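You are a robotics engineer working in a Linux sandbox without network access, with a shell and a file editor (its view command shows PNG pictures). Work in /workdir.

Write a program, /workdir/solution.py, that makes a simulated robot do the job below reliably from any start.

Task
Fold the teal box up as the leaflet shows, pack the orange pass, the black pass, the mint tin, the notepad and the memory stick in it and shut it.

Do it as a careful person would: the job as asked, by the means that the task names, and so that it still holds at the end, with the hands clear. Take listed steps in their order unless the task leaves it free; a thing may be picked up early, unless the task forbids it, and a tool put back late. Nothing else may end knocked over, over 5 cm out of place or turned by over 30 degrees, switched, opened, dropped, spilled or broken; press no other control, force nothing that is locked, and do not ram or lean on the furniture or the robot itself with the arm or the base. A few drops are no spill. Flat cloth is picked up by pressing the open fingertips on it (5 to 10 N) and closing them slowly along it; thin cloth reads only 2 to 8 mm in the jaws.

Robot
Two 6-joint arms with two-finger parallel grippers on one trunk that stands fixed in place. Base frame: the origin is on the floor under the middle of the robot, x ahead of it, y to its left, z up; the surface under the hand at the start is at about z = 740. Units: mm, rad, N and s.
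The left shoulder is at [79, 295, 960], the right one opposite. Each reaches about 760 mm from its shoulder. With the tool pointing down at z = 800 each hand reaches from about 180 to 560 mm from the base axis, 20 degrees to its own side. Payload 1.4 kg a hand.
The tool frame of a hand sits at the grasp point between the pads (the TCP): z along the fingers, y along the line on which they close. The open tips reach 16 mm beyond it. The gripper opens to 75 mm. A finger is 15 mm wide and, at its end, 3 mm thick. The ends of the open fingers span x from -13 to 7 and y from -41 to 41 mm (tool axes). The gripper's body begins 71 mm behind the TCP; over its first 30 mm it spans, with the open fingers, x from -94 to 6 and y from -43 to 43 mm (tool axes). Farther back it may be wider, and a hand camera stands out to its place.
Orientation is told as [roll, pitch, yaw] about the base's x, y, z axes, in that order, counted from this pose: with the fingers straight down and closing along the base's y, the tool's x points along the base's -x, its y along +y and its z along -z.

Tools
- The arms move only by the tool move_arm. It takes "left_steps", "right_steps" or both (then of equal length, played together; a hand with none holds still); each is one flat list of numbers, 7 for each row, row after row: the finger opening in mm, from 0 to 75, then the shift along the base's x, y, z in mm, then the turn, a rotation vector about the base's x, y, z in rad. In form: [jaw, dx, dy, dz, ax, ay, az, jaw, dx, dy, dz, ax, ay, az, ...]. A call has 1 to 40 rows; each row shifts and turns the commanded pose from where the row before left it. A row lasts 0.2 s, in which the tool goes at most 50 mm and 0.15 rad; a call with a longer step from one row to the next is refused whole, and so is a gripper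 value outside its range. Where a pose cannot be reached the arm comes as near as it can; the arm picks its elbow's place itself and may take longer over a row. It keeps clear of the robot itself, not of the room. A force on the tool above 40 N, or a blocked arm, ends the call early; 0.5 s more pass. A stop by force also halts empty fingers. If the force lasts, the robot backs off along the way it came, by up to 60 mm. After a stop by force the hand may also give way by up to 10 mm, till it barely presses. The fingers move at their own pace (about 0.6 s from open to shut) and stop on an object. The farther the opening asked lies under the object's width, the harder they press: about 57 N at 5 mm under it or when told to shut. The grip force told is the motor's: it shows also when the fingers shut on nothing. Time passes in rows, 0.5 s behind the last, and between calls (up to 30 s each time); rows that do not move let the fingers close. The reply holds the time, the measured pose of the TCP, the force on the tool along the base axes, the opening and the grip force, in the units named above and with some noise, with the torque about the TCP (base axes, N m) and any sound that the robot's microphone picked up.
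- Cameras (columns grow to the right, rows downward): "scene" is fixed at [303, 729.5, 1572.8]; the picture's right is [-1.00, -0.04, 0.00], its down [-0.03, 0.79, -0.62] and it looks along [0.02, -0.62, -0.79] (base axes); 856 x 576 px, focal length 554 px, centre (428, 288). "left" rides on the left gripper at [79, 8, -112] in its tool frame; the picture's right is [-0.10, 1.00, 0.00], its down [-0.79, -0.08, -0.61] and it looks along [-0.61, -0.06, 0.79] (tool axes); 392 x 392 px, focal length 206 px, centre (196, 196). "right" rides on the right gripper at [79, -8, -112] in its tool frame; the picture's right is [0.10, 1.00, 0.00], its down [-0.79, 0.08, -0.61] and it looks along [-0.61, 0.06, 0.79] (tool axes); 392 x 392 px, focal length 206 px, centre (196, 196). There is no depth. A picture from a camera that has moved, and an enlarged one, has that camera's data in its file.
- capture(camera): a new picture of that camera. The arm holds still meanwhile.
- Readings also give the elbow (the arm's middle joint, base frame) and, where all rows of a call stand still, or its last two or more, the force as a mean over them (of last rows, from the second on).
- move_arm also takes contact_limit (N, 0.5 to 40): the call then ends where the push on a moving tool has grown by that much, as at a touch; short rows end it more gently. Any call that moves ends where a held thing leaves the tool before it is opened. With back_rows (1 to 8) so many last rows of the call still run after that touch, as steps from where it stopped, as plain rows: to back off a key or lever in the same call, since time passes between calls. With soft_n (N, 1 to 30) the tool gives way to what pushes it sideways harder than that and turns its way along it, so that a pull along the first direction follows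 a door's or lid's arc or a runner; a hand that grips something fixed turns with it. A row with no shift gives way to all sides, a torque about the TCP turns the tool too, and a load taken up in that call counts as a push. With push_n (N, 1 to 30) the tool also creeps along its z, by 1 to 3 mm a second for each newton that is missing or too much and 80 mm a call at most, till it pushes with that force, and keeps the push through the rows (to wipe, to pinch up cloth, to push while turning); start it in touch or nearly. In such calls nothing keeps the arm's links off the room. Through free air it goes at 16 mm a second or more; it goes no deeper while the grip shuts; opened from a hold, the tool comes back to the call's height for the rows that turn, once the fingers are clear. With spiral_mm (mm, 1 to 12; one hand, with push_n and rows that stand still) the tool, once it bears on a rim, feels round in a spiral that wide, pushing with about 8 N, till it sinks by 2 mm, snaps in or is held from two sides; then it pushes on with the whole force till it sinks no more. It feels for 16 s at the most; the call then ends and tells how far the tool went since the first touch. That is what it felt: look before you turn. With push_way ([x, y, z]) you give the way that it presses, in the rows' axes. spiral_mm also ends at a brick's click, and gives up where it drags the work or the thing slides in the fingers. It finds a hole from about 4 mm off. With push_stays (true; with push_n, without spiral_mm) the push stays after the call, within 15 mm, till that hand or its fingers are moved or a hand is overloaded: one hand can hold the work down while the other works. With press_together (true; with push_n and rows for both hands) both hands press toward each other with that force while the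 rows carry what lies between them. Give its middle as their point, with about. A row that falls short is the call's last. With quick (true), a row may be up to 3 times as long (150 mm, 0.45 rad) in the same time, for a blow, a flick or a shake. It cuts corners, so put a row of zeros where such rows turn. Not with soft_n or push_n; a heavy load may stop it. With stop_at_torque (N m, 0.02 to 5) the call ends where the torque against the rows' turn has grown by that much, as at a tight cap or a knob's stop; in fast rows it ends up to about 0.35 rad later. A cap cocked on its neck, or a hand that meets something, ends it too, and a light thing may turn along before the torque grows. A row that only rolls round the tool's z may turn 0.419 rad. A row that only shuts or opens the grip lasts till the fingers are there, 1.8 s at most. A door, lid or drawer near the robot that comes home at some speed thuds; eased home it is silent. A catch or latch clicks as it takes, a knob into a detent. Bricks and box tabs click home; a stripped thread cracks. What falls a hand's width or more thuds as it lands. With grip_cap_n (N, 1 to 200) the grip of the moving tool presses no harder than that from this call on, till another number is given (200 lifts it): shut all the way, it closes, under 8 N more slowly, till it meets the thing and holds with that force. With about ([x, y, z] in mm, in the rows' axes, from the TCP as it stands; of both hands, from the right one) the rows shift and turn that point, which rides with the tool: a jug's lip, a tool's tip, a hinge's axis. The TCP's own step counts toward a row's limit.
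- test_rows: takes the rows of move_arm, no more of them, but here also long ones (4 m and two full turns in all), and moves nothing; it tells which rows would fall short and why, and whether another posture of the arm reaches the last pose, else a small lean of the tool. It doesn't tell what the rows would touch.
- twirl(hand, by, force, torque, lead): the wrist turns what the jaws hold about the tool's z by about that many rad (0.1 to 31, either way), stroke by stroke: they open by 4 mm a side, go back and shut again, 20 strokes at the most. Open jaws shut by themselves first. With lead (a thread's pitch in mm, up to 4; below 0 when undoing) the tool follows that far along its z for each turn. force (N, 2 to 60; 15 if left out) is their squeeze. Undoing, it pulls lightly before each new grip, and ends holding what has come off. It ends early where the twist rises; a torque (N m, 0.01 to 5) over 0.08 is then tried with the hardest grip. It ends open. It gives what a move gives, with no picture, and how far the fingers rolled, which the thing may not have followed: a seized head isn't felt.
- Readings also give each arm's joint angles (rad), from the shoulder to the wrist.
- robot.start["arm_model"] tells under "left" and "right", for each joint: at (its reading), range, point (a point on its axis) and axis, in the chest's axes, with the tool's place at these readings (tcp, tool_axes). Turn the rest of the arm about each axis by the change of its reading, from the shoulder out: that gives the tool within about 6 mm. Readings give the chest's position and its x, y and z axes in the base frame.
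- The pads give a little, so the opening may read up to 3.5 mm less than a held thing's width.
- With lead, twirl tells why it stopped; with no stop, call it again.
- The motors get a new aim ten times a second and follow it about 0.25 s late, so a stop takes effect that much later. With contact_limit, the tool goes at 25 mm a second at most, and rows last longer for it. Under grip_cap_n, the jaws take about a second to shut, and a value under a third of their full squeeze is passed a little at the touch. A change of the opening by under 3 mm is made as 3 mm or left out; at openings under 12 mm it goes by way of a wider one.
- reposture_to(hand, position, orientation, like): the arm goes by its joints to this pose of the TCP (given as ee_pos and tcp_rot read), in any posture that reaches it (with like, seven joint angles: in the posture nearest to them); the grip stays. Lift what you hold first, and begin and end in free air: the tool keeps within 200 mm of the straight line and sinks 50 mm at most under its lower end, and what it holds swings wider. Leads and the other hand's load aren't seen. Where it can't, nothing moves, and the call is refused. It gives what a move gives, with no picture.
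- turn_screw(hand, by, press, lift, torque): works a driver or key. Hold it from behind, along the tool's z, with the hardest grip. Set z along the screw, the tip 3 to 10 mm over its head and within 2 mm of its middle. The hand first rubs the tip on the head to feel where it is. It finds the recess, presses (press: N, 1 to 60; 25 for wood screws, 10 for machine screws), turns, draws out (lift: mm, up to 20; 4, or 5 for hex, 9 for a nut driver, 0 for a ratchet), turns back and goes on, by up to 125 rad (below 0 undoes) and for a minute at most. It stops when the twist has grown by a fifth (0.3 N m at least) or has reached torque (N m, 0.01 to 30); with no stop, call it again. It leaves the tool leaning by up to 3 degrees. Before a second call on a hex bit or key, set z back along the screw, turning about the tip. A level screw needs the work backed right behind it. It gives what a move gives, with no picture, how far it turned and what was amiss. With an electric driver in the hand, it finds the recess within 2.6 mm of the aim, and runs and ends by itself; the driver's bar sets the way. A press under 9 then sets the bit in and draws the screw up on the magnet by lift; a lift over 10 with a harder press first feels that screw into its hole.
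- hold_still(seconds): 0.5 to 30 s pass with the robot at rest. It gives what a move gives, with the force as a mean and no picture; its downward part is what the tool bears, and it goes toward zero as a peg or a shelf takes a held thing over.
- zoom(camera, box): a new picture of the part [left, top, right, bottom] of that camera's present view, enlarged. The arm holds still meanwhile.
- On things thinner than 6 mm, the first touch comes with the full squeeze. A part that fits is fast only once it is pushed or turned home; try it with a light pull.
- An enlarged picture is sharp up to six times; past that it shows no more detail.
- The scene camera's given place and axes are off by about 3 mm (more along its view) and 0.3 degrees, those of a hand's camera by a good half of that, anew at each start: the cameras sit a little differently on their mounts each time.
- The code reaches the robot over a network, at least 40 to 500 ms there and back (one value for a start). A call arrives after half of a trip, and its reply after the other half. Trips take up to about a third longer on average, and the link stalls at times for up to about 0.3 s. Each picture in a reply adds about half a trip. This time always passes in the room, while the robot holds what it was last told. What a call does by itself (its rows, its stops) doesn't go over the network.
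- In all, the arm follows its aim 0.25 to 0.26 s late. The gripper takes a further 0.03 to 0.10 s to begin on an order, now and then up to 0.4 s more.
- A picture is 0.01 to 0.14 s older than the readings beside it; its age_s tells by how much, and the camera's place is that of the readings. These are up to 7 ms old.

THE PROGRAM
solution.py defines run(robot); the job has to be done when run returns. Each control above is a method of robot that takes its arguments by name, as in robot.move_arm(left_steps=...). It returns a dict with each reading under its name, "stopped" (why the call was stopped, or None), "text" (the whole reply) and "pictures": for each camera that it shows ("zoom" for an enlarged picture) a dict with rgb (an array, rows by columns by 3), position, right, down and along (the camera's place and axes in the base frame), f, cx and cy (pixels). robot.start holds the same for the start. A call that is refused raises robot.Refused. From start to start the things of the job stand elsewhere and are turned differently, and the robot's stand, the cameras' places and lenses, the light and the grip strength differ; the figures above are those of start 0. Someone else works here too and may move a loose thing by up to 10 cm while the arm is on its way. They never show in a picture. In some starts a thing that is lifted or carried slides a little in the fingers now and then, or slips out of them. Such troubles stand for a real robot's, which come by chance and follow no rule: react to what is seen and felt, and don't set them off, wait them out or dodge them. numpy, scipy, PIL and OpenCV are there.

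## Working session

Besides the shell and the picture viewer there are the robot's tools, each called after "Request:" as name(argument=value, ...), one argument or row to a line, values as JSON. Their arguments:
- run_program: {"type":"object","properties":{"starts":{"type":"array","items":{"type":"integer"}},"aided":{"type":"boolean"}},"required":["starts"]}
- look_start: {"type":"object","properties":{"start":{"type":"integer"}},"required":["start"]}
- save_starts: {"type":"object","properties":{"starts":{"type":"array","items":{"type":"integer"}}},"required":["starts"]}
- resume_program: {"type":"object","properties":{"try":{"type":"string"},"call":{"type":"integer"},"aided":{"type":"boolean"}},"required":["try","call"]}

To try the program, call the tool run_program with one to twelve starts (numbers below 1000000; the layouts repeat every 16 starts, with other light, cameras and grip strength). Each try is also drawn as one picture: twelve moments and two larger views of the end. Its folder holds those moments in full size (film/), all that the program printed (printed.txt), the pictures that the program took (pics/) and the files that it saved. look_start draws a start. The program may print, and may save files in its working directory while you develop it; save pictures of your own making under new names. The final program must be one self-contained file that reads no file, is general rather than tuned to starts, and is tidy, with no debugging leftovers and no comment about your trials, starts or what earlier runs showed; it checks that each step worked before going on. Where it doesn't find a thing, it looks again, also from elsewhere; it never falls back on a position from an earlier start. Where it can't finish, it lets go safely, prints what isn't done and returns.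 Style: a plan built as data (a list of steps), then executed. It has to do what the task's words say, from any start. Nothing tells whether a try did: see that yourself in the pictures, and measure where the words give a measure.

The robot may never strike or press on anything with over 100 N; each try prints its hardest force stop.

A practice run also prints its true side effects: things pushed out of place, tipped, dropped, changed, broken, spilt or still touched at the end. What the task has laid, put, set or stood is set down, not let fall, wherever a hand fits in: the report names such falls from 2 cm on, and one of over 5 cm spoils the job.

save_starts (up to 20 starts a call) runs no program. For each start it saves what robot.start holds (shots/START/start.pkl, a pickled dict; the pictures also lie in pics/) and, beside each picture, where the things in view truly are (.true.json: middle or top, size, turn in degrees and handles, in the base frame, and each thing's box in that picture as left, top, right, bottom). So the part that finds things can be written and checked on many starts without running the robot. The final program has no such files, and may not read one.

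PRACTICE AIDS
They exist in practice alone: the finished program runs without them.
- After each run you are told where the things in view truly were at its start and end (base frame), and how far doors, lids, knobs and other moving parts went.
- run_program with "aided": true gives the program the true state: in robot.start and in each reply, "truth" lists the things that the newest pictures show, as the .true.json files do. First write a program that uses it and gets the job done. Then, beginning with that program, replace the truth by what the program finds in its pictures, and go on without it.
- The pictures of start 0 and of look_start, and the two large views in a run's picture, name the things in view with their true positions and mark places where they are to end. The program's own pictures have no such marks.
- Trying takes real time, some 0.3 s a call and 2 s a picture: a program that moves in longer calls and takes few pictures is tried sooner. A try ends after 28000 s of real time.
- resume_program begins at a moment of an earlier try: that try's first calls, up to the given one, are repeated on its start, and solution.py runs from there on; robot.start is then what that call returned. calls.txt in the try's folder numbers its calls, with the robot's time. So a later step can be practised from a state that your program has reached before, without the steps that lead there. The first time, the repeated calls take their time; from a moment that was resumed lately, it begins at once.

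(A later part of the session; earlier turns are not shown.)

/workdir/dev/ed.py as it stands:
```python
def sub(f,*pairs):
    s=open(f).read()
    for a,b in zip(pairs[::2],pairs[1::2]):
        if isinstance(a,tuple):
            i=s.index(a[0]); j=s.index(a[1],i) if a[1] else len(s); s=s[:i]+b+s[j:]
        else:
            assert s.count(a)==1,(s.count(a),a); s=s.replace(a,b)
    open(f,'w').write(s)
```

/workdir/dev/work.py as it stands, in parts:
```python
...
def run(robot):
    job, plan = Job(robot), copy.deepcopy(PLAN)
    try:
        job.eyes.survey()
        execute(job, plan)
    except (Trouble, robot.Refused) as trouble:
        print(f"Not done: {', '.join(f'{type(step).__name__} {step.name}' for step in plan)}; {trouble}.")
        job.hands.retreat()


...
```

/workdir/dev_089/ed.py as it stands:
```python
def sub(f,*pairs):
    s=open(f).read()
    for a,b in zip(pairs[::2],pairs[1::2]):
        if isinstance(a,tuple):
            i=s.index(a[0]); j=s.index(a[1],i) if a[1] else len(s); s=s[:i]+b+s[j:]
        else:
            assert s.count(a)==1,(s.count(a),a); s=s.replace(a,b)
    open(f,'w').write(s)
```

```bash
cd /workdir/dev; cat arms.py moves.py
```

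```text
# ---------------------------------------------------------------- arms

class Arm:
    """One arm: what it was told, what it reads, and how it truly stands for a reading."""

    MASSES = (1.2, 0.9, 0.45, 0.4, 0.6)
    STIFFNESS = vec(80, 80, 80, 15, 15, 15)
    FRICTION = np.radians([0.17, 0.42, 0.42, 0.27, 0.25, 0.28])
    SAG = np.radians([0, 0.07, 0.04, 0.43, 0.7, 0.05])
    PLAY_LOADED = np.radians([0, 0, 0, 0.12, 0.06, 0.06])
    PLAY_MOVED = np.radians([-0.12, -0.02, -0.02, -0.01, -0.05, -0.04])
    # joint zeros, shift and lean of the shoulder, shift and turn of the camera, more sag in joints 2 to 4
    USUAL = np.r_[np.zeros(10), -0.017, np.zeros(10)]
    SPREAD = np.r_[0.012, 0.015, 0.015, 0.05, 0.035, 0.04, 14, 9, 2.5, 0.003, 0.006, 0.004,
                   1.2, 1.5, 2.0, 0.002, 0.002, 0.002, 0.0004, 0.001, 0.002]

    def __init__(self, hand, start):
        self.hand = hand
        self.side = 1 if hand == "left" else -1
        self.chain = Chain(start["arm_model"][hand])
        self.errors = self.USUAL.copy()
        self.q = self.chain.at
        self.way = np.zeros(6)
        self.note(start)
        self.told, self.jaw = self.read, 75.0
        self.push, self.contact, self.aim = FREE, TIP, None
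        self.goal = self.now()
        self.trim = np.zeros(6)

    def note(self, reply):
        q = np.array(reply[self.hand + "_joint angles"])[Chain.USED]
        self.way = np.where(np.abs(q - self.q) > 0.006, np.sign(q - self.q), self.way)
        self.q, self.read = q, reading(reply, self.hand)
        self.width, self.squeeze = reply[self.hand + "_grip_width"], reply[self.hand + "_grip_force"]
        self.felt = vec(*reply[self.hand + "_contact_force"])

    def adrift(self):
        """Whether the robot has dropped the commanded pose, as it may do unannounced when something slips in the jaws."""
        off = gap(self.told, self.read)[:3]
        return np.linalg.norm(off) > (45 if self.push.any() else 18) and self.felt @ off < 0.08 * off @ off

    def load(self, q):
        """The torque of the arm's own weight on each joint."""
        t, p, axes = self.chain.forward(q)
        centres = np.array([*(p[1:4] + p[2:5]) / 2, p[5], put(t, (-40, 0, -90))])
        weights = np.outer(self.MASSES, (0, 0, -0.0098))
        return np.r_[0, [axes[j] @ np.cross(centres[j - 1:] - p[j], weights[j - 1:]).sum(0) for j in range(1, 6)]]

    def effort(self, q, push):
        """The torque that each joint needs for a push of the fingertips."""
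        t, p, axes = self.chain.forward(q)
        return dot(np.cross(axes, (t[..., :3, :3] @ self.contact + t[..., :3, 3])[..., None, :] - p), push[..., None, :]) / 1000

    def bent(self, q, load, way, errors):
        """The tool's true pose at these joint readings."""
        q = q + errors[:6] + (self.SAG + np.r_[0, errors[18:21], 0, 0]) * load
        q = q + self.PLAY_LOADED * np.tanh(load / 0.05) + self.PLAY_MOVED * way
        foot = self.chain.points[0]
        return pose(foot + errors[6:9], rot(errors[9:12])) @ pose(-foot) @ self.chain.forward(q)[0]

    def stance(self):
        """All that is needed to tell the present true pose under any errors."""
        return self.q, self.load(self.q) - self.effort(self.q, self.push), self.way, inv(self.chain.forward(self.q)[0]) @ self.read

    def now(self):
        q, load, way, rest = self.stance()
        return self.bent(q, load, way, self.errors) @ rest

    def camera(self, stance, mount, errors):
        q, load, way, rest = stance
        return self.bent(q, load, way, errors) @ rest @ pose(errors[12:15], rot(errors[15:18])) @ mount

    def order(self, goal, push, aim):
        """The pose to command for a true pose and a push. An aim is the joint angles meant and the way they last went."""
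        q, way = aim
        told = self.chain.forward(q)[0]
        for _ in range(3):
            told = moved(told, gap(self.bent(q, self.load(q) - self.effort(q, push), way, self.errors), goal))
            q, miss = self.chain.solve(told, q)
            if miss > 10:
                break
        way = np.clip(way + (q - aim[0]) / 0.002, -1, 1)
        if miss < 1:
            told = self.chain.forward(q + self.effort(q, push) / self.STIFFNESS + self.FRICTION * way)[0]
        return told, (q, way)

    def state(self):
        return self.told, self.goal, self.push, self.jaw

    def plan(self, points):
        """The states after each row of a move through these points."""
        states = [self.state()]
        self.aim = self.aim or (self.q, self.way)
        for point in points:
            _, last, before, jaw = states[-1]
            self.contact = point.contact if point.push.any() else self.contact
            jaw = jaw if point.jaw is None else float(np.clip(point.jaw, 0, 75))
            steps = between(last, point.pose, point.pace, 0.14, np.linalg.norm(point.push - before) / min(point.pace / 2, 4))
            for k, goal in enumerate(steps):
                push = before + (point.push - before) * (k + 1) / len(steps)
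                order, self.aim = self.order(moved(goal, self.trim), push, self.aim)
                states += [(step, goal, push, jaw) for step in between(states[-1][0], order, 48, 0.148)]
        return states[1:]


def between(a, b, mm, rad, least=1):
    """Evenly spaced poses after a, up to b."""
    d = gap(a, b)
    n = int(max(1, np.ceil(least), np.ceil(np.linalg.norm(d[:3]) / mm), np.ceil(np.linalg.norm(d[3:]) / rad)))
    return [moved(a, d * (k + 1) / n) for k in range(n)]


class Point(NamedTuple):
    """A pose of a hand, its push there, its pace toward it (mm a row), the box then, the way that matters, the jaws,
    and the point of the tool that pushes."""
    pose: np.ndarray
    push: np.ndarray = FREE
    pace: float = 15.0
    box: object = None
    way: np.ndarray = FREE
    jaw: float = None
    contact: np.ndarray = TIP

    def placed(self, move):
        return self._replace(pose=move @ self.pose, push=move[:3, :3] @ self.push, way=move[:3, :3] @ self.way)

    def clear(self, shift, pace=15.0):
        return self._replace(pose=pose(shift) @ self.pose, push=FREE, pace=pace)

    def hover(self, height=72.0):
        return self.clear(UP * max(TABLE + height - put(self.pose, TIP)[2], 10), 25.0)

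    def landing(self):
        return [self.clear(9 * UP), self.clear(FREE, 3), self]

    def lifting(self):
        return [self.clear(FREE, 8), self.clear(9 * UP)]


class Body:
    """Moves both arms through true poses and takes pictures."""

    def __init__(self, robot):
        self.robot = robot
        self.arm = {hand: Arm(hand, robot.start) for hand in HANDS}
        self.reply = robot.start
        self.heard = ""
        self.scene = np.eye(4)

    def move(self, paths, **options):
        """Takes each hand through its list of points. Returns why it was stopped, or None."""
        plans = {hand: self.arm[hand].plan(path) for hand, path in paths.items()}
        doubts = 1
        while any(plans.values()):
            count = min(max(map(len, plans.values())), 40)
            chunks = {hand: ([self.arm[hand].state()] + plan)[:count + 1] for hand, plan in plans.items()}
            chunks = {hand: (chunk + chunk[-1:] * count)[:count + 1] for hand, chunk in chunks.items()}
            before = {hand: [arm.state()] * (count + 1) for hand, arm in self.arm.items()}
            self.take(self.robot.move_arm(**options, **{
                hand + "_steps": [round(float(x), 5) for a, b in zip(chunk, chunk[1:]) for x in (b[3], *gap(a[0], b[0]))]
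                for hand, chunk in chunks.items()}))
            stopped, text = self.reply["stopped"], self.reply["text"]
            row = re.search(r"row (\d+)", stopped or "")
            row = int(row[1]) if row else count
            for hand, chunk in (before | chunks).items():
                short = re.search(hand + r" hand out of reach.*?row (\d+)", text)
                arm = self.arm[hand]
                arm.told, arm.goal, arm.push, arm.jaw = chunk[min(int(short[1]) - 1 if short else row, row, count)]
            adrift = doubts and not stopped and "out of reach" not in text and any(arm.adrift() for arm in self.arm.values())
            if adrift or "left the tool" in (stopped or ""):
                say("ADRIFT" if adrift else "LEFT", row, count)
                doubts = 0
                for hand, arm in self.arm.items():
                    wanted = arm.state()
                    self.anchor(hand)
                    plans[hand] = [(step, *wanted[1:]) for step in between(arm.told, wanted[0], 10, 0.1)] + plans.get(hand, [])[row:]
            elif stopped or "out of reach" in text:
                say("STOP", stopped, [l[:5]+l[l.find("can:")+4:] for l in text.split("\n") if "out of reach" in l])
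                for arm in self.arm.values() if stopped else ():
                    arm.told, arm.goal, arm.trim, arm.push, arm.aim = arm.read, arm.now(), np.zeros(6), FREE, None
                return stopped or "out of reach"
            else:
                plans = {hand: plan[count:] for hand, plan in plans.items()}
        return None

    def take(self, reply):
        self.reply = reply
        self.heard += " ".join(line for line in reply["text"].split("\n") if "sound" in line or "heard" in line)
        for arm in self.arm.values():
            arm.note(reply)

    def wait(self, seconds):
        self.take(self.robot.hold_still(seconds=seconds))

    def anchor(self, hand):
        """Makes sure of the commanded pose, by giving it outright."""
        arm = self.arm[hand]
        told = arm.read
        with contextlib.suppress(self.robot.Refused):
            self.take(self.robot.reposture_to(hand=hand, position=told[:3, 3].tolist(), like=self.reply[hand + "_joint angles"],
                                              orientation=Rotation.from_matrix(told[:3, :3] @ DOWN).as_euler("xyz").tolist()))
        arm.told, arm.goal, arm.push, arm.aim = told, arm.now(), FREE, None

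    def look(self, camera, box=None):
        """A picture with its camera's true pose."""
        reply = self.robot.capture(camera=camera) if box is None else self.robot.zoom(camera=camera, box=box)
        view = View(reply["pictures"][camera if box is None else "zoom"])
        if camera == "scene":
            view.pose = self.scene @ view.pose
        else:
            arm = self.arm[camera]
            view.stance, view.mount = arm.stance(), inv(arm.read) @ view.pose
            view.pose = arm.camera(view.stance, view.mount, arm.errors)
        return view


def tool(yaw, lean=0.0, toward=0.0):
    """The tool turned by yaw from straight down, its fingers then swung by lean toward a compass direction (degrees)."""
    yaw, lean, toward = np.radians([yaw, lean, toward])
    return rot(lean * vec(np.sin(toward), -np.cos(toward), 0)) @ rot((0, 0, yaw)) @ DOWN


def at(point, r, tip=(0, 0, 16)):
    """The tool's pose that puts a point of the tool at a point of the room."""
    return pose(np.asarray(point, float) - r @ np.asarray(tip, float), r)


# ---------------------------------------------------------------- choosing and making moves

OTHER = dict(zip(HANDS, HANDS[::-1]))
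# back, aside and up
DETOURS = [(0, 0, 0), (0, 0, 50), (40, 0, 100), (0, 90, 40), (40, 90, 110), (60, 0, 170), (50, 180, 90), (80, 120, 190)]


class Trouble(Exception):
    """A step can't go on as planned."""


class Stroke:
    """One way for a hand to do something, as named lists of points. How tells it from the others of its kind."""

    def __init__(self, jaw, touched, dislike, how, **parts):
        self.jaw, self.touched, self.dislike, self.how, self.parts = jaw, touched, dislike, how, parts
        self.points = sum(parts.values(), [])

    def placed(self, hand, move):
        """The stroke as one hand makes it, moved from where it was planned."""
        stroke = copy.copy(self)
        vars(stroke).update({part: [point.placed(move) for point in points] for part, points in self.parts.items()}, hand=hand, move=move)
        return stroke


class Ways:
    """The strokes of one kind for which the box leaves room."""

    def __init__(self, strokes, hands=HANDS):
        points = [point for stroke in strokes for point in stroke.points]
        poses, pushes = np.array([point.pose for point in points]), np.array([point.push for point in points])
        jaws = np.array([point.jaw or stroke.jaw for stroke in strokes for point in stroke.points])
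        room, kinds = np.zeros(len(points)), {}
        for k, kind in enumerate((point.box, tuple(stroke.touched)) for stroke in strokes for point in stroke.points):
            kinds.setdefault(kind, []).append(k)
        for kind, numbers in kinds.items():
            for some in np.array_split(numbers, len(numbers) // 100 + 1):
                room[some] = box_room(hand_balls(poses[some], jaws[some]), *kind)
        room = room.reshape(len(strokes), -1).min(1)
        dislikes = np.array([stroke.dislike for stroke in strokes]) - 0.6 * np.minimum(room, 1)
        self.hands, self.touched = hands, list(strokes[0].touched)
        self.strokes = list(itertools.compress(strokes, room > 0))
        self.poses, self.pushes, self.jaws = (a.reshape(len(strokes), -1, *a.shape[1:])[room > 0] for a in (poses, pushes, jaws))
        self.dislikes = (dislikes - dislikes.min())[room > 0]


def resting_place(arm, eye):
    """The pose aside from the work at which an arm hides least of the table from an eye."""
    def hidden(place):
        misses = np.linalg.norm(np.cross((balls(arm, place, 75)[0] - eye)[:, None], rays), axis=-1)
        return round((misses < RADII[:, None]).any(0).mean(), 1)

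    rays = unit(vec(*grid(range(200, 650, 30), range(-350, 351, 30), [TABLE])) - eye)
    aside = pose((260, 470 * arm.side, 990), tool(0))
    return min((turn(vec(60, 300 * arm.side, 0), UP, swing * arm.side) @ aside for swing in (0, 0.35, 0.7)), key=hidden)


class Hands:
    """Picks among ways to do a thing the one with the most room, and takes the hands there."""

    def __init__(self, body, room):
        self.body, self.room, self.arm = body, room, body.arm
        self.park = {hand: resting_place(arm, body.robot.start["pictures"]["scene"]["position"]) for hand, arm in self.arm.items()}

    def borne(self, poses, pushes):
        """The room between fingers that press down and the table's edge."""
        return np.where(pushes[..., 2] < -7, poses[..., 0, :3] @ TIP + poses[..., 0, 3] - self.room.edge, np.inf) / 15

    def hope(self, ways, move):
        """About what the best score may be at the most."""
        some = slice(None, None, len(ways.strokes) // 150 + 1)
        poses = move @ ways.poses[some, 1::max(ways.poses.shape[1] // 5, 1)]
        room = np.min([off_stand(hand_balls(poses, 0)).min((1, 2)) / 25, self.borne(move @ ways.poses[some], ways.pushes[some]).min(1)], 0, initial=1)
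        reach = np.max([posture(self.arm[hand], poses)[1].min(1) / 0.3 for hand in ways.hands], 0)
        return (np.minimum(room, reach) - ways.dislikes[some]).max(initial=-1)

    def rate(self, hand, ways, move, ignored):
        """The strokes that leave a hand room, the best first: their numbers, that room, their true and their ordered balls."""
        arm, poses = self.arm[hand], move @ ways.poses
        k = np.flatnonzero(posture(arm, poses)[1].min(1) > 0)
        poses, pushes = poses[k], ways.pushes[k] @ move[:3, :3].T
        centres, inside = balls(arm, poses, ways.jaws[k])
        told, told_inside = ordered(arm, poses, pushes, ways.jaws[k])
        room = np.min([self.room.score(centres, inside, ways.touched + ignored), told_inside / 0.1,
                       off_stand(told).min(-1) / 12, self.borne(poses, pushes)], (0, 2), initial=1)
        order = [i for i in np.argsort(ways.dislikes[k] - room, kind="stable") if room[i] > 0]
        return k[order], room[order], centres[order], told[order]

    def best(self, works, holds, move, ignored=()):
        """The score of the best stroke, or pair of strokes for the two hands, and the strokes."""
        best = (-1.0, [])
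        for hand in works.hands:
            rated = list(zip(*self.rate(hand, works, move, list(ignored))))[:24]
            if holds and rated:
                numbers, rooms, others, others_told = self.rate(OTHER[hand], holds, move, list(ignored))
            for k, room, centres, told in rated:
                if room - works.dislikes[k] <= best[0]:
                    break
                if not holds:
                    best = (room - works.dislikes[k], [(works.strokes[k], hand)])
                    continue
                if not len(numbers):
                    break
                dislikes = works.dislikes[k] + holds.dislikes[numbers]
                hopes = np.min([rooms, apart(told[1::2], others_told[:, -1], OUTERMOST).min(0) / 20 - 1], 0, initial=room) - dislikes
                for j in np.argsort(-hopes, kind="stable")[:12]:
                    if hopes[j] <= best[0]:
                        break
                    between_them = min(apart(centres, others[j, -1]).min() / 40, apart(told, others_told[j, -1]).min() / 20 - 1,
                                       apart(told[0], others_told[j, 0]).min() / 15 - 1)
                    score = min(hopes[j], between_them - dislikes[j])
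                    if between_them > 0 and score > best[0]:
                        best = (score, [(works.strokes[k], hand), (holds.strokes[numbers[j]], OTHER[hand])])
        return best[0], [stroke.placed(hand, move) for stroke, hand in best[1]]

    def route(self, hand, start, goal, jaw, other, load=None, ignored=()):
        """The score of the best way from one pose to another, past the other hand's balls, and the way. A load is points of the tool."""
        arm, room = self.arm[hand], self.room
        ends = posture(arm, np.array([start, goal]))[0]
        count = int(max(np.abs(ends[1] - ends[0]).max() / 0.12, np.linalg.norm(gap(start, goal)[:3]) / 30)) + 1
        t = np.linspace(0, 1, count + 1)
        line = pose(arm.errors[6:9]) @ arm.chain.forward(ends[0] + t[:, None] * (ends[1] - ends[0]))[0]
        line[0], line[-1] = start, goal
        best = (-np.inf, None)
        for k, (back, aside, up) in enumerate(DETOURS):
            path = line.copy()
            path[:, :3, 3] += np.minimum(1.3 * np.sin(np.pi * t), 1)[:, None] * vec(-back, aside * arm.side, up)
            centres, inside = balls(arm, path, jaw)
            away = np.clip(np.minimum(*(np.linalg.norm(centres[:, 0] - end[0], axis=1) for end in centres[[0, -1]])) / 12, 1, 6)
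            over_box = np.minimum(box_room(centres, room.box) / away, 1)
            if load is not None:
                over_box = np.minimum(over_box, [(room.box.distances(put(step, load)).min() - 9) / 20 for step in path])
            scores = np.min([room.score(centres, inside, ignored), over_box, apart(centres, other)[:, 0] / 25 - 0.8], 0)
            best = max(best, (0.7 * scores.min() + 0.3 * over_box.min() * (scores.min() > 0) - 0.03 * k, list(path[1:])), key=score_of)
            if all(along.min() > min(along[0], along[-1]) - 0.1 for along in (scores, over_box)):
                break
        return best

    def arrive(self, goals, jaws=None):
        """Takes the hands to these poses, one after the other, by way of their resting places where that is safer."""
        jaws = {hand: arm.jaw for hand, arm in self.arm.items()} | (jaws or {})
        direct = [(hand, goal) for hand, goal in goals.items()
                  if distance(self.arm[hand].goal, goal) > 2 or jaws[hand] != self.arm[hand].jaw]
        plans = [direct, direct[::-1]] + [[(hand, self.park[hand])] + order for order in (direct, direct[::-1]) for hand, _ in direct]
        best = (-np.inf, None)
        for plan in plans:
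            where, legs = {hand: arm.goal for hand, arm in self.arm.items()}, []
            for hand, goal in plan:
                other = OTHER[hand]
                blocking = balls(self.arm[other], where[other], max(jaws[other], self.arm[other].jaw))[0]
                legs.append((*self.route(hand, where[hand], goal, max(jaws[hand], self.arm[hand].jaw), blocking), hand))
                where[hand] = goal
            best = max(best, (min((leg[0] for leg in legs), default=1) - 0.05 * len(legs), legs), key=score_of)
            if best[0] > 0.5:
                break
        if best[0] < 0.2: say("route", round(best[0], 2))  # DEV
        for _, path, hand in best[1]:
            self.relax(hand, [Point(step, pace=48, jaw=jaws[hand]) for step in path], grip_cap_n=200)

    def only(self, goals=None, jaws=None):
        """Takes some hands to these poses, and the others to their resting places."""
        self.arrive(self.park | (goals or {}), jaws)

    def together(self, paths, **options):
        stopped = self.body.move(paths, **options)
        if stopped:
            raise Trouble(f"an arm was stopped ({stopped})")

    def follow(self, hand, points, **options):
        self.together({hand: points}, **options)

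    def relax(self, hand, points, **options):
        self.arm[hand].trim = np.zeros(6)
        self.follow(hand, points, **options)

    def lag(self, hand):
        arm = self.arm[hand]
        return put(arm.goal, TIP) - put(arm.now(), TIP)

    def trace(self, hand, point, within=np.inf):
        """Goes to a point, and makes up for what the fingertips fell short along its way."""
        for _ in range(5):
            self.follow(hand, [point])
            short = self.lag(hand) @ point.way
            if np.isfinite(within) and short < within:
                break
            self.arm[hand].trim[:3] += point.way * np.clip(0.8 * short, -5, 8)
            if short < within:
                break
        return short

    def retreat(self):
        """Takes the pushes off, lets go and lifts both hands clear."""
        for hand, arm in sorted(self.arm.items(), key=lambda item: -item[1].push[2]):
            arm.trim = np.zeros(6)
            still = Point(arm.goal, jaw=min(arm.width + 12, 75) if arm.width > 1 else arm.jaw)
            self.body.move({hand: [still] * 4})
            self.body.move({hand: [still.hover(110)]})
        for hand in HANDS:
            self.body.anchor(hand)
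```

```bash
cd /workdir/dev; cat harness.py exp.py build.sh res.py sm.py
```

```text
import pickle, os, sys, time, traceback
np.set_printoptions(precision=1, suppress=True, linewidth=220)
SHORT={'left side':'Ls','right side':'Rs','left front ear':'Lf','right front ear':'Rf','left back ear':'Lb','right back ear':'Rb','front wall':'F','wall top':'T','inner wall':'I','back wall':'B','lid':'Lid','left lid wing':'Lw','right lid wing':'Rw','lid flap':'Fl'}
class Spy:
    """dev wrapper: counts calls, logs"""
    def __init__(self, robot, n=0):
        self.r=robot; self.n=n; self.start=robot.start; self.Refused=robot.Refused; self.truth=robot.start.get('truth'); self.log=[]
    def __getattr__(self, name):
        def call(**kw):
            self.n+=1
            r=getattr(self.r,name)(**kw)
            self.truth=r.get('truth',self.truth)
            self.log.append((self.n,name,kw,{k:v for k,v in r.items() if k!='pictures'}))
            for k,p in r.get('pictures',{}).items():
                self.last=p
            return r
        return call
    def __getstate__(self): return {}
    def __setstate__(self,s): pass
SPY=None
LOG=None
def say(*a):
    print(f'[{SPY.n}]',*a,file=LOG,flush=True)
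def tstate():
    if not SPY.truth: return ''
    T={t['name']:t for t in SPY.truth}; b=T.get('teal box')
    return (f"box {b['centre']} y{b['yaw']:.0f} t{b['tilt']} " if b else '')+' '.join(f"{s}{T['teal box '+n]['now']:.0f}" for n,s in SHORT.items() if 'teal box '+n in T)
import types
def _mod():
    m=types.ModuleType('solmod'); sys.modules['solmod']=m
    for n,c in list(globals().items()):
        if isinstance(c,type) and c.__module__ in ('<run_path>','solution','solmod','__main__'): c.__module__='solmod'; setattr(m,n,c)
def checkpoint(name,state):
    pickle.dump((SPY.n,state),open(f'ck_{name}.pkl','wb')); say('CHECKPOINT',name)
def begin(robot,resume=None):
    global SPY,LOG
    LOG=open('log.txt','w'); _mod()
    SPY=Spy(robot)
    if resume:
        SPY.n,state=pickle.load(open('/workdir/runs/'+resume,'rb'))
        return state
def true_box(truth,box):
    T={t['name']:t for t in truth}
    ang={n:T['teal box '+n]['now'] for n in NAMES if 'teal box '+n in T}
    box=box.folded(ang)
    if 'teal box lid' in T and 'teal box back wall' not in T:
        box=box.folded({'back wall':np.degrees(np.arcsin(np.clip((T['teal box lid']['pivot'][2]-741.5)/52.8,-1,1)))})
    local=Box(np.eye(4),box.angles)
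    A=[local.creases[n][:2,3] for n in ang]; B=[T['teal box '+n]['pivot'][:2] for n in ang]
    if 'teal box' in T: A.append((0,0)); B.append(T['teal box']['centre'][:2])
    A,B=np.array(A),np.array(B); frame=box.frame
    if len(A)>2:
        a,b=A-A.mean(0),B-B.mean(0)
        yaw=np.arctan2((a[:,0]*b[:,1]-a[:,1]*b[:,0]).sum(),(a*b).sum())
        frame=flat_pose(*(B.mean(0)-rot((0,0,yaw))[:2,:2]@A.mean(0)),yaw)
    return Box(frame,box.angles),ang
def run(robot):
    t=time.process_time()
    try:
        main(robot)
    except Exception:
        LOG.write(''.join(traceback.format_exc().splitlines(True)[-9:])); print('EXC')
    finally:
        say('END cpu',round(time.process_time()-t),'clock',SPY.log[-1][3].get('clock') if SPY.log else 0)
        pickle.dump(SPY.log,open('calls.pkl','wb')); [pickle.dump(VIEWS[k:k+60],open(f'views{k//60:02d}.pkl','wb')) for k in range(0,len(VIEWS),60)]; LOG.close()
VIEWS=[]
def keep(hands,camera,view):
    picture=dict(SPY.last); picture['rgb']=cv2.imencode('.jpg',np.asarray(picture['rgb'])[...,:3],[cv2.IMWRITE_JPEG_QUALITY,95,cv2.IMWRITE_JPEG_SAMPLING_FACTOR,cv2.IMWRITE_JPEG_SAMPLING_FACTOR_444])[1]
    VIEWS.append(dict(n=SPY.n,camera=camera,picture=picture,pose=view.pose,truth=SPY.truth,frame=hands.room.box.frame,angles=hands.room.box.angles,things=dict(hands.room.things),
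                      arms=[balls(a,a.now(),a.width)[0] for a in hands.arm.values()],tips={h:put(a.now(),TIP) for h,a in hands.arm.items()}))
def xyyaw(f): return np.r_[f[:2,3],np.degrees(yaw_of(f))]
WORLD=[np.eye(4)]
def world(box): WORLD[0]=box.frame@inv(true_box(SPY.truth,box)[0].frame) if SPY.truth else np.eye(4)
def tangle(name):
    T={t['name']:t for t in SPY.truth or []}
    return T.get('teal box '+name,{}).get('now')
def lstate():
    T={t['name']:t for t in SPY.truth or []}; b=T.get('teal box'); l=T.get('teal box lid')
    return (f"{b['centre'][:2]} t{b['tilt']} " if b else '')+' '.join(f"{SHORT[n]}{T['teal box '+n]['now']:.0f}" for n in ('back wall','lid','left lid wing','right lid wing','lid flap','wall top') if 'teal box '+n in T)
def ints(a): return ','.join(str(int(round(x))) for x in a)
def saw(box,views,ranges,cov,corrections,sought,seen):
    out=[' see',''.join(v.camera[0] for v in views),f'{seen.sum()}/{sought.sum()}',ints(xyyaw(box.frame))]
    ang={}
    if SPY.truth:
        tb,ang=true_box([t for v in VIEWS[-len(views):] for t in v['truth']],box)
        out.append('e'+ints(gap(WORLD[0]@tb.frame,box.frame)[[0,1,5]]*(1,1,57)))
    out+=[v.camera[0]+ints(put(c,v.pivot)-v.pivot) for v,c in zip(views,corrections) if v.camera!='scene']
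    groups=[tuple(np.atleast_1d(k)) for k in ranges]
    for g in groups+[g for g in [(n,) for n in NAMES[1:] if n not in FRONT[1:]]+[FRONT[1:]] if g not in groups]:
        w=np.r_[0,0,np.isin(NAMES,g)]; a=sum(box.angles[n] for n in g); t=sum(ang[n] for n in g) if all(n in ang for n in g) else None
        if g in groups or t is not None and abs(t-a)>5: out.append(f"{SHORT[g[0]]}{a:.0f}~{np.sqrt(w@cov@w):.0f}"+(f"({t:.0f})" if t is not None else '')+('!' if t is not None and abs(t-a)>8 else ''))
    say(*out)
def spotted(name,view,s,frame):
    T={t['name']:t for t in SPY.truth or []}.get(name)
    if frame is not None and s>.5: say('  spot',name[:3],view.camera[0],round(s,2),ints(xyyaw(frame)),'e'+ints((inv(WORLD[0])@frame)[:2,3]-T['centre'][:2])+f" z{T['centre'][2]:.0f}" if T else '')
STOP=[None]
def stage(job,plan):
    k=len(PLAN)-len(plan); pickle.dump((SPY.n,(job,plan,WORLD[0])),open(f'ck_{k}.pkl','wb'))
    say('STEP',k,type(plan[0]).__name__,plan[0].name,'t',round(job.body.reply['clock']),'cpu',round(time.process_time()))
    return k==STOP[0]

RESUME=None; STOP[0]=None; CALL=None
def main(robot):
    if RESUME:
        job,_,WORLD[0]=begin(robot,f"{RESUME[0]}/ck_{RESUME[1]}.pkl"); job.body.robot=SPY; K=RESUME[1]; K+=(RESUME[0]<'085')*(4*(K>13)+2*(K>18)); plan=copy.deepcopy(PLAN); job.done=plan[:K]; plan=plan[K:]
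        if CALL:
            SPY.n=CALL; job.body.take(robot.start)
            for h,a in job.body.arm.items(): a.jaw=a.width; job.body.anchor(h)
            job.body.wait(20); plan[0].check(job,{})
    else:
        begin(robot); job=Job(SPY); plan=copy.deepcopy(PLAN); job.eyes.survey()
    execute(job,plan)
cd /workdir/dev; cat geo.py arms.py box.py room.py moves.py eyes.py survey.py things.py look.py ways.py work.py harness.py exp.py > ../solution.py; python3 -m py_compile ../solution.py
import sys,re,os,glob
# python res.py [RUN K] [stop=K]
a=[x for x in sys.argv[1:] if '=' not in x]; stop=[x[5:] for x in sys.argv[1:] if 'stop=' in x]; call=[x[5:] for x in sys.argv[1:] if 'call=' in x]
s=open('/workdir/dev/exp.py').read()
s=re.sub(r'RESUME=.*',f"RESUME={(a[0],int(a[1])) if a else None}; STOP[0]={stop[0] if stop else None}; CALL={call[0] if call else None}",s,count=1)
open('/workdir/dev/exp.py','w').write(s); os.system('sh /workdir/dev/build.sh')
if a: os.system(f"grep 'STEP {a[1]} ' /workdir/runs/{a[0]}/log.txt")
import sys,glob,re
# compact summary of runs: python sm.py 077
for d in sorted(glob.glob(f'/workdir/runs/{sys.argv[1]}*'),key=lambda d:int(d.split('start')[1])):
    L=open(d+'/log.txt').read().split('\n'); out=[]; cur=None; last=''
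    for l in L:
        m=re.match(r'\[\d+\] STEP (\d+) (\w+) (.*) t ',l)
        if m:
            if cur and cur[1]: out.append(cur[0]+':'+cur[1]+last)
            cur=[m[1],'']; last=''; continue
        w=l.split()[1:2]
        if not w or not cur: continue
        c={'slide':'s','lift':'l','bend':'b','push':'p','front':'f','roll':'r','seat':'.','carry':'c','drag':'D','swing':'w','TROUBLE':'!','STOP':'X'}.get(w[0],'')
        if w[0]=='route' and float(l.split()[-1])<-0.05: c='R'
        cur[1]+=c
        m=re.search(r'[A-Za-z]+-?\d+~\d+(\((-?\d+)\)!?)?',l)
        if w[0]=='see' and m and cur[1][-1:] in 'lbpfw' : last=(m[2] or '?')+('!' if m[0][-1]=='!' else '')
    if cur: out.append(cur[0]+':'+cur[1]+last)
    print(d.split('start')[1],*out,'|',*[l[:90] for l in L if re.match(r'[\w.]+(Error|Trouble|Refused)',l)],L[-2].split('END')[-1])
```

```bash
cd /workdir/dev; cat look.py survey.py things.py
```

```text
# ---------------------------------------------------------------- looking

class Eyes:
    """Keeps the room as the cameras show it."""

    def __init__(self, hands):
        self.hands, self.body, self.room = hands, hands.body, hands.room
        self.wide = View(self.body.robot.start["pictures"]["scene"])
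        self.off = dict.fromkeys(HANDS, np.eye(4))

    def take(self, camera, points=None):
        """A picture that is ready for matching; the scene's is enlarged to some points."""
        crop = None
        if camera == "scene" and points is not None:
            px, size = self.wide.project(points).reshape(-1, 2), vec(*self.wide.teal.shape[::-1])
            half = size * np.clip(((np.ptp(px, axis=0) + 50) / size).max(), 0.25, 1) / 2
            middle = np.clip((px.min(0) + px.max(0)) / 2, half, size - half)
            crop = np.r_[middle - half, middle + half].round().tolist()
        view = self.body.look(camera, crop)
        keep(self.hands, camera, view)  # DEV
        prepare(view, [balls(arm, arm.now(), arm.width)[0] for arm in self.body.arm.values()], self.room.box)
        view.camera = camera
        if camera == "scene":
            view.pivot, view.spread = view.pose[:3, 3].copy(), np.repeat((0.5, 0.0008), 3)
        else:
            view.pivot, view.spread = put(self.body.arm[camera].now(), TIP), np.repeat((1.8, 0.007), 3)
        return view

    def visit(self, hand, target, away=220, swing=0):
        """Takes a hand to where its camera sees a point from above, and gives that picture; None where it can't."""
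        arm, options = self.hands.arm[hand], []
        for yaw, lean, more in grid((0, -25, 25, -50, 50, -80, 80), (0, 15, 30, 45), (0, 50, 110)):
            heading = bearing(arm, target)
            goal = looking(arm, target, tool(heading + swing + yaw, lean, heading), away + more)
            centres, inside = balls(arm, goal, 75)
            room = min(1, self.room.score(centres, inside), box_room(centres, self.room.box) / 3)
            options.append((room - abs(yaw) / 300 - lean / 150 - more / 400, room, goal))
        _, room, goal = max(options, key=score_of)
        if room < 0.3:
            return None
        other = self.hands.arm[OTHER[hand]]
        crowded = apart(balls(arm, goal, 75)[0], balls(other, other.goal, 75)[0]).min() < 70
        (self.hands.only if crowded else self.hands.arrive)({hand: goal}, {hand: 75})
        return self.take(hand)

    def survey(self):
        """Finds the blank, the errors of the scene camera and of the arms, the leaflet and the loose things."""
        for camera in ("scene", *HANDS) * 2:
            self.hands.only()
            view = self.take(camera) if camera == "scene" else self.visit(camera, vec(400, 0, TABLE), 400)
            blank, share = find_blank(view) if view else (None, 0)
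            if share < 0.25:
                continue
            self.room.box = blank
            self.hands.only()
            view = self.take("scene", blank.corners())
            self.room.box = blank = locate(view, blank if camera == "scene" else search(blank, [view], {}), (0.01, 1e-5))[0]
            self.body.scene = locate(view, blank, (3, 0.005))[1] @ self.body.scene
            world(blank)  # DEV
            ahead = [self.calibrate(hand) for hand in HANDS]
            if all(ahead):
                break
        else:
            raise Trouble("the flat box wasn't found")
        leaflet = find_leaflet(ahead + [self.take("scene")], blank)
        if leaflet is not None:
            self.room.things["leaflet"] = leaflet
        self.seek(list(LOOKS))
        for name in LOOKS:
            self.inspect(name)
        self.room.edge = min(blank.frame[0, 3] - 160, *(frame[0, 3] - 30 for frame in self.room.things.values()))
        across = [frame[1, 3] for frame in self.room.things.values()]
        self.room.span = min(across) - 60, max(across) + 60
        say("survey edge", round(self.room.edge), *[f"{k[:3]}{xyyaw(f).round()}" for k, f in self.room.things.items()])

    def calibrate(self, hand):
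        """Learns an arm's errors from pictures of the flat blank. If they agree, gives a picture of what lies beyond it."""
        arm, shots, view = self.hands.arm[hand], [], None
        for goal in survey_poses(arm, self.room):
            self.hands.arrive({hand: goal}, {hand: 75})
            shot = self.take(hand)
            edges = match_outline(shot, self.room.box)
            if edges:
                shots.append((shot, edges))
                if len(shots) in (1, 3):
                    fit_arm(arm, shots)
        while len(shots) > 4 and not view:
            misfit = fit_arm(arm, shots)
            shots.pop(misfit.argmax())
            if misfit.max() < 0.8:
                self.hands.arrive({hand: pose((330, 230 * arm.side, 1010), tool(-20 * arm.side, 48, -20 * arm.side))})
                view = self.take(hand)
        self.hands.only()
        return view

    def spot(self, name, view, least=0.68, misses=()):
        """Notes where a picture shows a thing; places of misses count less. Gives the likeness, or 0 where that is too little.
        Among the box's shadows, a poor match can only confirm the place at which the thing was laid."""
        known, options = self.room.things.get(name), [(0, None)]
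        for likeness, frame in candidates(view, name, self.room.box) if view else ():
            if likeness > 0.8 or name not in self.room.laid or min(frame[2, 3], known[2, 3]) == TABLE:
                options.append((likeness - 0.07 * sum(distance(frame, miss, 0) < 30 for miss in misses), frame))
            elif distance(frame, known, 0) < 25:
                options.append((likeness + 0.15, known))
        likeness, frame = max(options, key=score_of)
        if likeness > least:
            self.room.things[name] = frame
        if view: spotted(name, view, likeness, frame)  # DEV
        return likeness * (likeness > least)

    def seek(self, names, misses=()):
        """Looks for things from more and more places, till all are found."""
        def pictures():
            self.hands.only(jaws=dict.fromkeys(HANDS, 75))
            yield from map(self.take, ("scene", *HANDS))
            box = self.room.box
            for hand in HANDS:
                yield self.visit(hand, box.frame[:3, 3], 280)
            for (x, y), (hand, arm) in grid([(560, 400), (330, 420), (560, 120), (280, 120), (450, 600)], self.hands.arm.items()):
                yield self.visit(hand, vec(x, y * arm.side, TABLE), 330)

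        for view in pictures():
            names = [name for name in names if not self.spot(name, view, misses=misses)]
            if not names:
                return
        raise Trouble(f"the {' and the '.join(names)} can't be found")

    def inspect(self, name):
        """Finds a thing, and makes sure of it by a close look."""
        misses = []
        for _ in range(6):
            likeness = 0
            for swing in (0, 40, -40):
                place = self.room.things[name][:3, 3]
                if likeness <= 0.78 and (likeness or misses or not swing):
                    likeness = self.spot(name, self.visit(nearer(place), place, 200, swing), likeness or 0.68) or likeness
            if likeness:
                return
            misses.append(self.room.things[name])
            self.seek([name], misses[1:])
        raise Trouble(f"the {name} can't be made out")

    def see(self, ranges=None, visits=4):
        """Brings the box up to date. Ranges are the limits of the angles that may have changed much."""
        ranges, box = ranges or {}, self.room.box
        loose = [name for names in ranges for name in np.atleast_1d(names)]
        fast = {"back wall", "lid"} - set(loose) | set(LATCHED if box.latched else ())
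        spread = np.r_[25, 25, 8, [0.2 if name in fast else 25 if name in loose else 1.5 if abs(box.angles[name]) < 3 else 3 for name in NAMES[1:]]]
        near = [hand for hand, arm in self.body.arm.items() if distance(arm.goal, self.hands.park[hand]) > 50]
        views = [self.take(camera, box.corners()) for camera in near + ["scene"]]
        for visit in range(visits + 1):
            found, covariance, corrections, sought, seen = fit(search(box, views, ranges), box, spread, views)
            unsure = [names for names in ranges if not settled(found, np.atleast_1d(names), covariance, sought, seen)]
            lost = seen.sum() < max(40, 0.5 * sought.sum())
            saw(found, views, ranges, covariance, corrections, sought, seen)  # DEV
            self.room.box = found
            if visit == visits or not lost and (not unsure or visit >= 2):
                break
            panel = "floor" if lost else np.atleast_1d(unsure[0])[-1]
            target = found.corners()[NAMES.index(panel)].mean(0)
            view = self.visit((nearer(target), OTHER[nearer(target)])[visit % 2], target, 290 if lost else 210, 40 * (visit // 2))
            views += [view] * bool(view)
        self.off |= {view.camera: inv(correction) for view, correction in zip(views, corrections)}

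    def move_for(self, hand, planned=HOME):
        """What takes strokes from where they were planned to the box, as this hand has to aim at it."""
        return self.off[hand] @ self.room.box.frame @ inv(planned)


def settled(box, names, covariance, sought, seen):
    """Whether the pictures tell well enough how far these creases are folded together."""
    pick = np.isin(NAMES, names)
    weights, angle = np.r_[0, 0, pick], sum(box.angles[name] for name in names)
    matters = 1 if "ear" in names[0] or angle > 40 else 0.5
    return np.sqrt(weights @ covariance @ weights) * matters < 3.5 and seen[pick].sum() >= 0.4 * sought[pick].sum()


def bearing(arm, point):
    return np.degrees(np.arctan2(point[1] - 300 * arm.side, point[0] - 60))


def stretch(frame):
    """How far a place lies from the nearer shoulder."""
    return np.hypot(frame[0, 3] - 60, abs(frame[1, 3]) - 300)


def nearer(point):
    return "left" if point[1] > 0 else "right"


# ---------------------------------------------------------------- finding the blank and the leaflet, and the robot's own errors

def locate(view, box, spread):
    """Fits the flat blank to one picture whose camera may be off by a spread. Returns the box and the camera's correction."""
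    view.pivot, view.spread = view.pose[:3, 3].copy(), np.repeat(spread, 3)
    box, _, (correction,), _, _ = fit(box, box, np.r_[(0.01, 0.01, 0.01) if spread[0] > 1 else (15, 15, 4), [0.01] * 14], [view])
    return box, correction


def find_blank(view):
    """The flat blank in a picture of the whole table, and the share of it that was seen."""
    cell = 5.0
    x, y = np.meshgrid(np.arange(-150, 1150, cell), np.arange(-900, 900, cell))
    px = view.project(np.dstack([x, y, np.full_like(x, TABLE + CARD)]))
    teal = sample(view.teal, px) * view.inside(px)
    best = (-np.inf, None)
    for yaw in np.radians(np.arange(0, 360, 3)):
        shape = np.zeros((171, 171), np.uint8)
        for corners in Box(flat_pose(0, 0, yaw)).corners()[..., :2] / cell + 85:
            cv2.fillConvexPoly(shape, cv2.convexHull((16 * corners).astype(np.int32)), 1, shift=4)
        pattern = 2.5 * shape - 1.5 * cv2.dilate(shape, np.ones((9, 9), np.uint8))
        _, score, _, (i, j) = cv2.minMaxLoc(cv2.matchTemplate(teal, pattern.astype(np.float32), cv2.TM_CCORR))
        best = max(best, (score / shape.sum(), (x[0, i + 85], y[j + 85, 0], yaw)), key=score_of)
    return locate(view, Box(flat_pose(*best[1])), (0.01, 1e-5))[0], best[0]


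def outline_of(box):
    """Points on the flat blank's outline, and their outward normals."""
    points, out = placed_marks(box)
    free = box.distances(points + 7 * out).min(1) > 5
    return points[free], out[free]


def match_outline(view, box):
    """The blank's edges in a picture whose camera may be some degrees off: points, pixels and normals."""
    points, out = outline_of(box)
    inner, outer = view.project(points - 7 * out), view.project(points + 7 * out)
    shifts = np.array(grid(*[range(-36, 37, 3)] * 2))[:, None]
    best = (-1, None)
    for roll in np.radians(np.arange(-6, 7, 2)):
        a, b = [(px - view.centre) @ rot((0, 0, roll))[:2, :2].T + view.centre + shifts for px in (inner, outer)]
        hits = (sample(view.teal, a) * (1 - sample(view.teal, b)) * view.inside(a) * view.inside(b)).sum(1)
        k = hits.argmax()
        best = max(best, (hits[k], vec(shifts[k, 0, 1] / view.f, -shifts[k, 0, 0] / view.f, -roll)), key=score_of)
    view.pose = view.pose @ pose(r=rot(best[1]))
    camera = locate(view, box, (10, 0.04))[1] @ view.pose
    _, points, px, n, sought = Edges(box, view, camera).match(3)
    good = np.abs(dot(view.project(points, camera) - px, n)) < 1.2
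    return (points[good], px[good], n[good]) if good.sum() > max(25, 0.5 * len(sought)) else None


def fit_arm(arm, shots):
    """Sets the arm's errors to those that best explain its camera's pictures. Returns each picture's misfit (px)."""
    def offsets(x):
        errors = Arm.USUAL + x[:-1] * Arm.SPREAD
        return [dot(view.project(points[::2], arm.camera(view.stance, view.mount, errors)) - px[::2], n[::2]) + 0.4 * (x[-1] - 1)
                for view, (points, px, n) in shots]

    def misfit(x):
        return np.r_[np.concatenate([off / np.sqrt(1.5 ** 2 + np.mean(off ** 2)) for off in offsets(x)]), x]

    x = least_squares(lambda x: np.r_[np.concatenate(offsets(x)) / 10, x], np.zeros(len(Arm.USUAL) + 1), max_nfev=6).x
    x = least_squares(misfit, x, max_nfev=15).x
    arm.errors = Arm.USUAL + x[:-1] * Arm.SPREAD
    arm.goal = moved(arm.now(), gap(arm.read, arm.told))
    arm.bias = x[-1]  # DEV
    return np.array([np.sqrt(np.mean(off ** 2)) for off in offsets(x)])


def looking(arm, target, r, away):
    """The tool's pose from which its camera has a point well clear of the fingers in its picture."""
    return at(target, r, vec(79, 8 * arm.side, -112) + away * vec(-0.3, 0, 0.95))


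def survey_poses(arm, room, count=9):
    """Varied poses from which the hand's camera sees much of the blank's outline."""
    box, options = room.box, []
    marks = outline_of(box)[0][::4]
    for yaw, lean, toward, u, v, away in np.random.default_rng(1).uniform((-75, 0, 0, -100, -150, 210), (75, 30, 360, 100, 250, 330), (900, 6)):
        goal = looking(arm, put(box.frame, (u, v, 0)), tool(yaw - 45 * arm.side, lean, toward), away)
        x, y, z = (put(inv(goal), marks) - (79, 0, -112)).T
        seen = (np.abs(y) < 0.8 * z) & (x < 0.08 * z) & (x > -0.65 * z)
        if goal[2, 3] > 830 and 220 < goal[0, 3] < box.frame[0, 3] + 50 and arm.side * goal[1, 3] > -170 and seen.mean() > 0.3:
            options += [goal] * bool(room.score(*balls(arm, goal, 75)) > 0.9)
    chosen = [max(options, key=lambda p: p[2, 3] - 300 * p[2, 2])]
    while len(chosen) < count:
        chosen.append(max(options[:80], key=lambda p: min(distance(p, c, 250) for c in chosen)))
    tour = [chosen.pop(0)]
    while chosen:
        tour.append(chosen.pop(int(np.argmin([distance(tour[-1], p, 250) for p in chosen]))))
    return tour


# ---------------------------------------------------------------- finding the loose things and the leaflet

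# Each thing's hue (None for black), and the blocks of it that have this colour: lowest and highest corner.
_PASS = [((-26, -42, 11), (26, 35, 12)), ((-33.5, -10.5, 3), (33.5, 10.5, 16))]
LOOKS = {"orange pass": ((11, 36), _PASS), "black pass": (None, _PASS), "mint tin": ((100, 165), [((-30, -23, 12), (30, 23, 19))]),
         "notepad": ((42, 75), [((-25.5, -19, 0), (25.5, 19, 18))]), "memory stick": ((-20, 10), [((-35, -15, 0), (35, 15, 18))])}


def coloured(view, name):
    """The outlines of the patches in a picture that have a thing's colour."""
    hue, saturation, value = cv2.split(cv2.cvtColor(cv2.GaussianBlur(view.rgb, (0, 0), 0.7), cv2.COLOR_RGB2HSV))
    if LOOKS[name][0]:
        low, high = LOOKS[name][0]
        masks = [((hue - low) % 360 < high - low) & (saturation > (0.27 if name == "mint tin" else 0.42)) & (value > 22)]
    else:
        around = np.minimum(cv2.morphologyEx(value, cv2.MORPH_CLOSE, np.ones((81, 81))), 205)
        masks = [(value < share * around) & (view.tint < 0.2 * value + 6) for share in (0.3, 0.42, 0.56)]
    outlines = lambda mask: cv2.findContours(mask.astype(np.uint8), cv2.RETR_EXTERNAL, cv2.CHAIN_APPROX_NONE)[0]
    for mask in masks:
        for outline in outlines(mask & (view.hidden < 0.5)):
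            size = np.sqrt(cv2.contourArea(outline))
            if size > 5:
                brush = cv2.getStructuringElement(cv2.MORPH_ELLIPSE, (7, 7)) if size > 40 else np.ones((3, 3))
                yield from outlines(cv2.morphologyEx(cv2.fillPoly(np.zeros(mask.shape, np.uint8), [outline], 1), cv2.MORPH_OPEN, brush))


def on_level(view, px, z):
    ray = view.pose[:3, :3] @ np.r_[(px - view.centre) / view.f, 1]
    return view.pose[:3, 3] + ray * (z - view.pose[2, 3]) / min(ray[2], -0.01)


def ground(box, point):
    """The height on which a thing lies at a place."""
    return TABLE + CARD * (box.distances(vec(*point[:2], TABLE + 1))[0] < 1)


def candidates(view, name, box):
    """For each patch of a thing's colour, how well the thing's shape fits it (0 to 1) and its frame there."""
    blocks = np.array([grid(*zip(*block)) for block in LOOKS[name][1]], float)
    raised = box.corners()[..., 2].max(1) > TABLE + 25
    shown = np.pad((view.hidden < 0.5) & (silhouette(box, view, view.pose, some=raised) == 0), 30)
    for outline in coloured(view, name):
        middle = on_level(view, outline.mean((0, 1)), TABLE + 13)
        area = cv2.contourArea(outline) * (put(inv(view.pose), middle)[2] / view.f) ** 2
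        if not (len(outline) > 20 and 0.25 < area / np.prod(SIZES[name][:2]) < 2.5 and 165 < middle[0] < 900 and -660 < middle[1] < 760):
            continue
        corner, z = outline.min((0, 1)) - 30, ground(box, middle)
        patch = cv2.fillPoly(np.zeros(np.ptp(outline, axis=(0, 1))[::-1] + 60, np.uint8), [outline - corner], 1)
        counted = shown[corner[1] + 30:, corner[0] + 30:][:len(patch), :patch.shape[1]] | patch

        def overlap(place):
            frame, shape = pose((*place[:2], z), rot((0, 0, np.radians(place[2])))), np.zeros_like(patch)
            for px in view.project(put(frame, blocks)) - corner:
                cv2.fillConvexPoly(shape, cv2.convexHull((16 * px).astype(np.int32)), 1, shift=4)
            both, either, either_shown = map(np.count_nonzero, (shape & patch, shape | patch, (shape | patch) & counted))
            return both / (0.3 * either + 0.7 * either_shown), frame, place

        fits = [overlap(vec(*middle[:2], yaw)) for yaw in range(0, 360, 20)]
        for step, count in ((6, 12), (4, 8), (3, 6), (3, 4), (2, 4), (2, 4), (2, 3), (1, 3), (1, 2), (1, 2), (1, 2), (0.5, 2), (0.5, 1)):
            fits = [max([f] + [overlap(f[2] + step * way) for way in np.r_[np.eye(3), -np.eye(3)]], key=score_of) for f in fits]
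            fits = sorted(fits, key=score_of)[-count:]
        yield fits[0][:2]


def find_leaflet(views, box):
    """The leaflet's frame: that of the leaning plane on which its teal drawings lie alike in several pictures."""
    drawings = [view.teal * (1 - view.hidden) * (1 - cv2.dilate(silhouette(box, view, view.pose), np.ones((9, 9)))) for view in views]
    spots = np.array(grid([0], range(-520, 521, 8), range(15, 260, 8)), float)
    best = (0, None)
    for x, yaw in grid(np.arange(box.frame[0, 3] + 100, 900, 6), np.radians(range(-24, 25, 3))):
        frame = flat_pose(x, 0, yaw) @ pose(r=rot((0, np.radians(27), 0)))
        votes = sum(sample(teal, view.project(put(frame, spots))) for teal, view in zip(drawings, views)) > 1.5
        best = max(best, (votes.sum(), frame, votes), key=score_of)
    return best[1] @ pose((0, np.percentile(spots[best[2], 1], (1, 99)).mean(), 0)) if best[0] > 60 else None
```

```bash
cd /workdir/dev; cat > /tmp/e.py <<'E'
from ed import sub
sub('work.py','''    except (Trouble, robot.Refused) as trouble:
''','''    except Exception as trouble:
''')
E
./py /tmp/e.py; python res.py; tail -3 ../solution.py
```

```text
    else:
        begin(robot); job=Job(SPY); plan=copy.deepcopy(PLAN); job.eyes.survey()
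    execute(job,plan)
```

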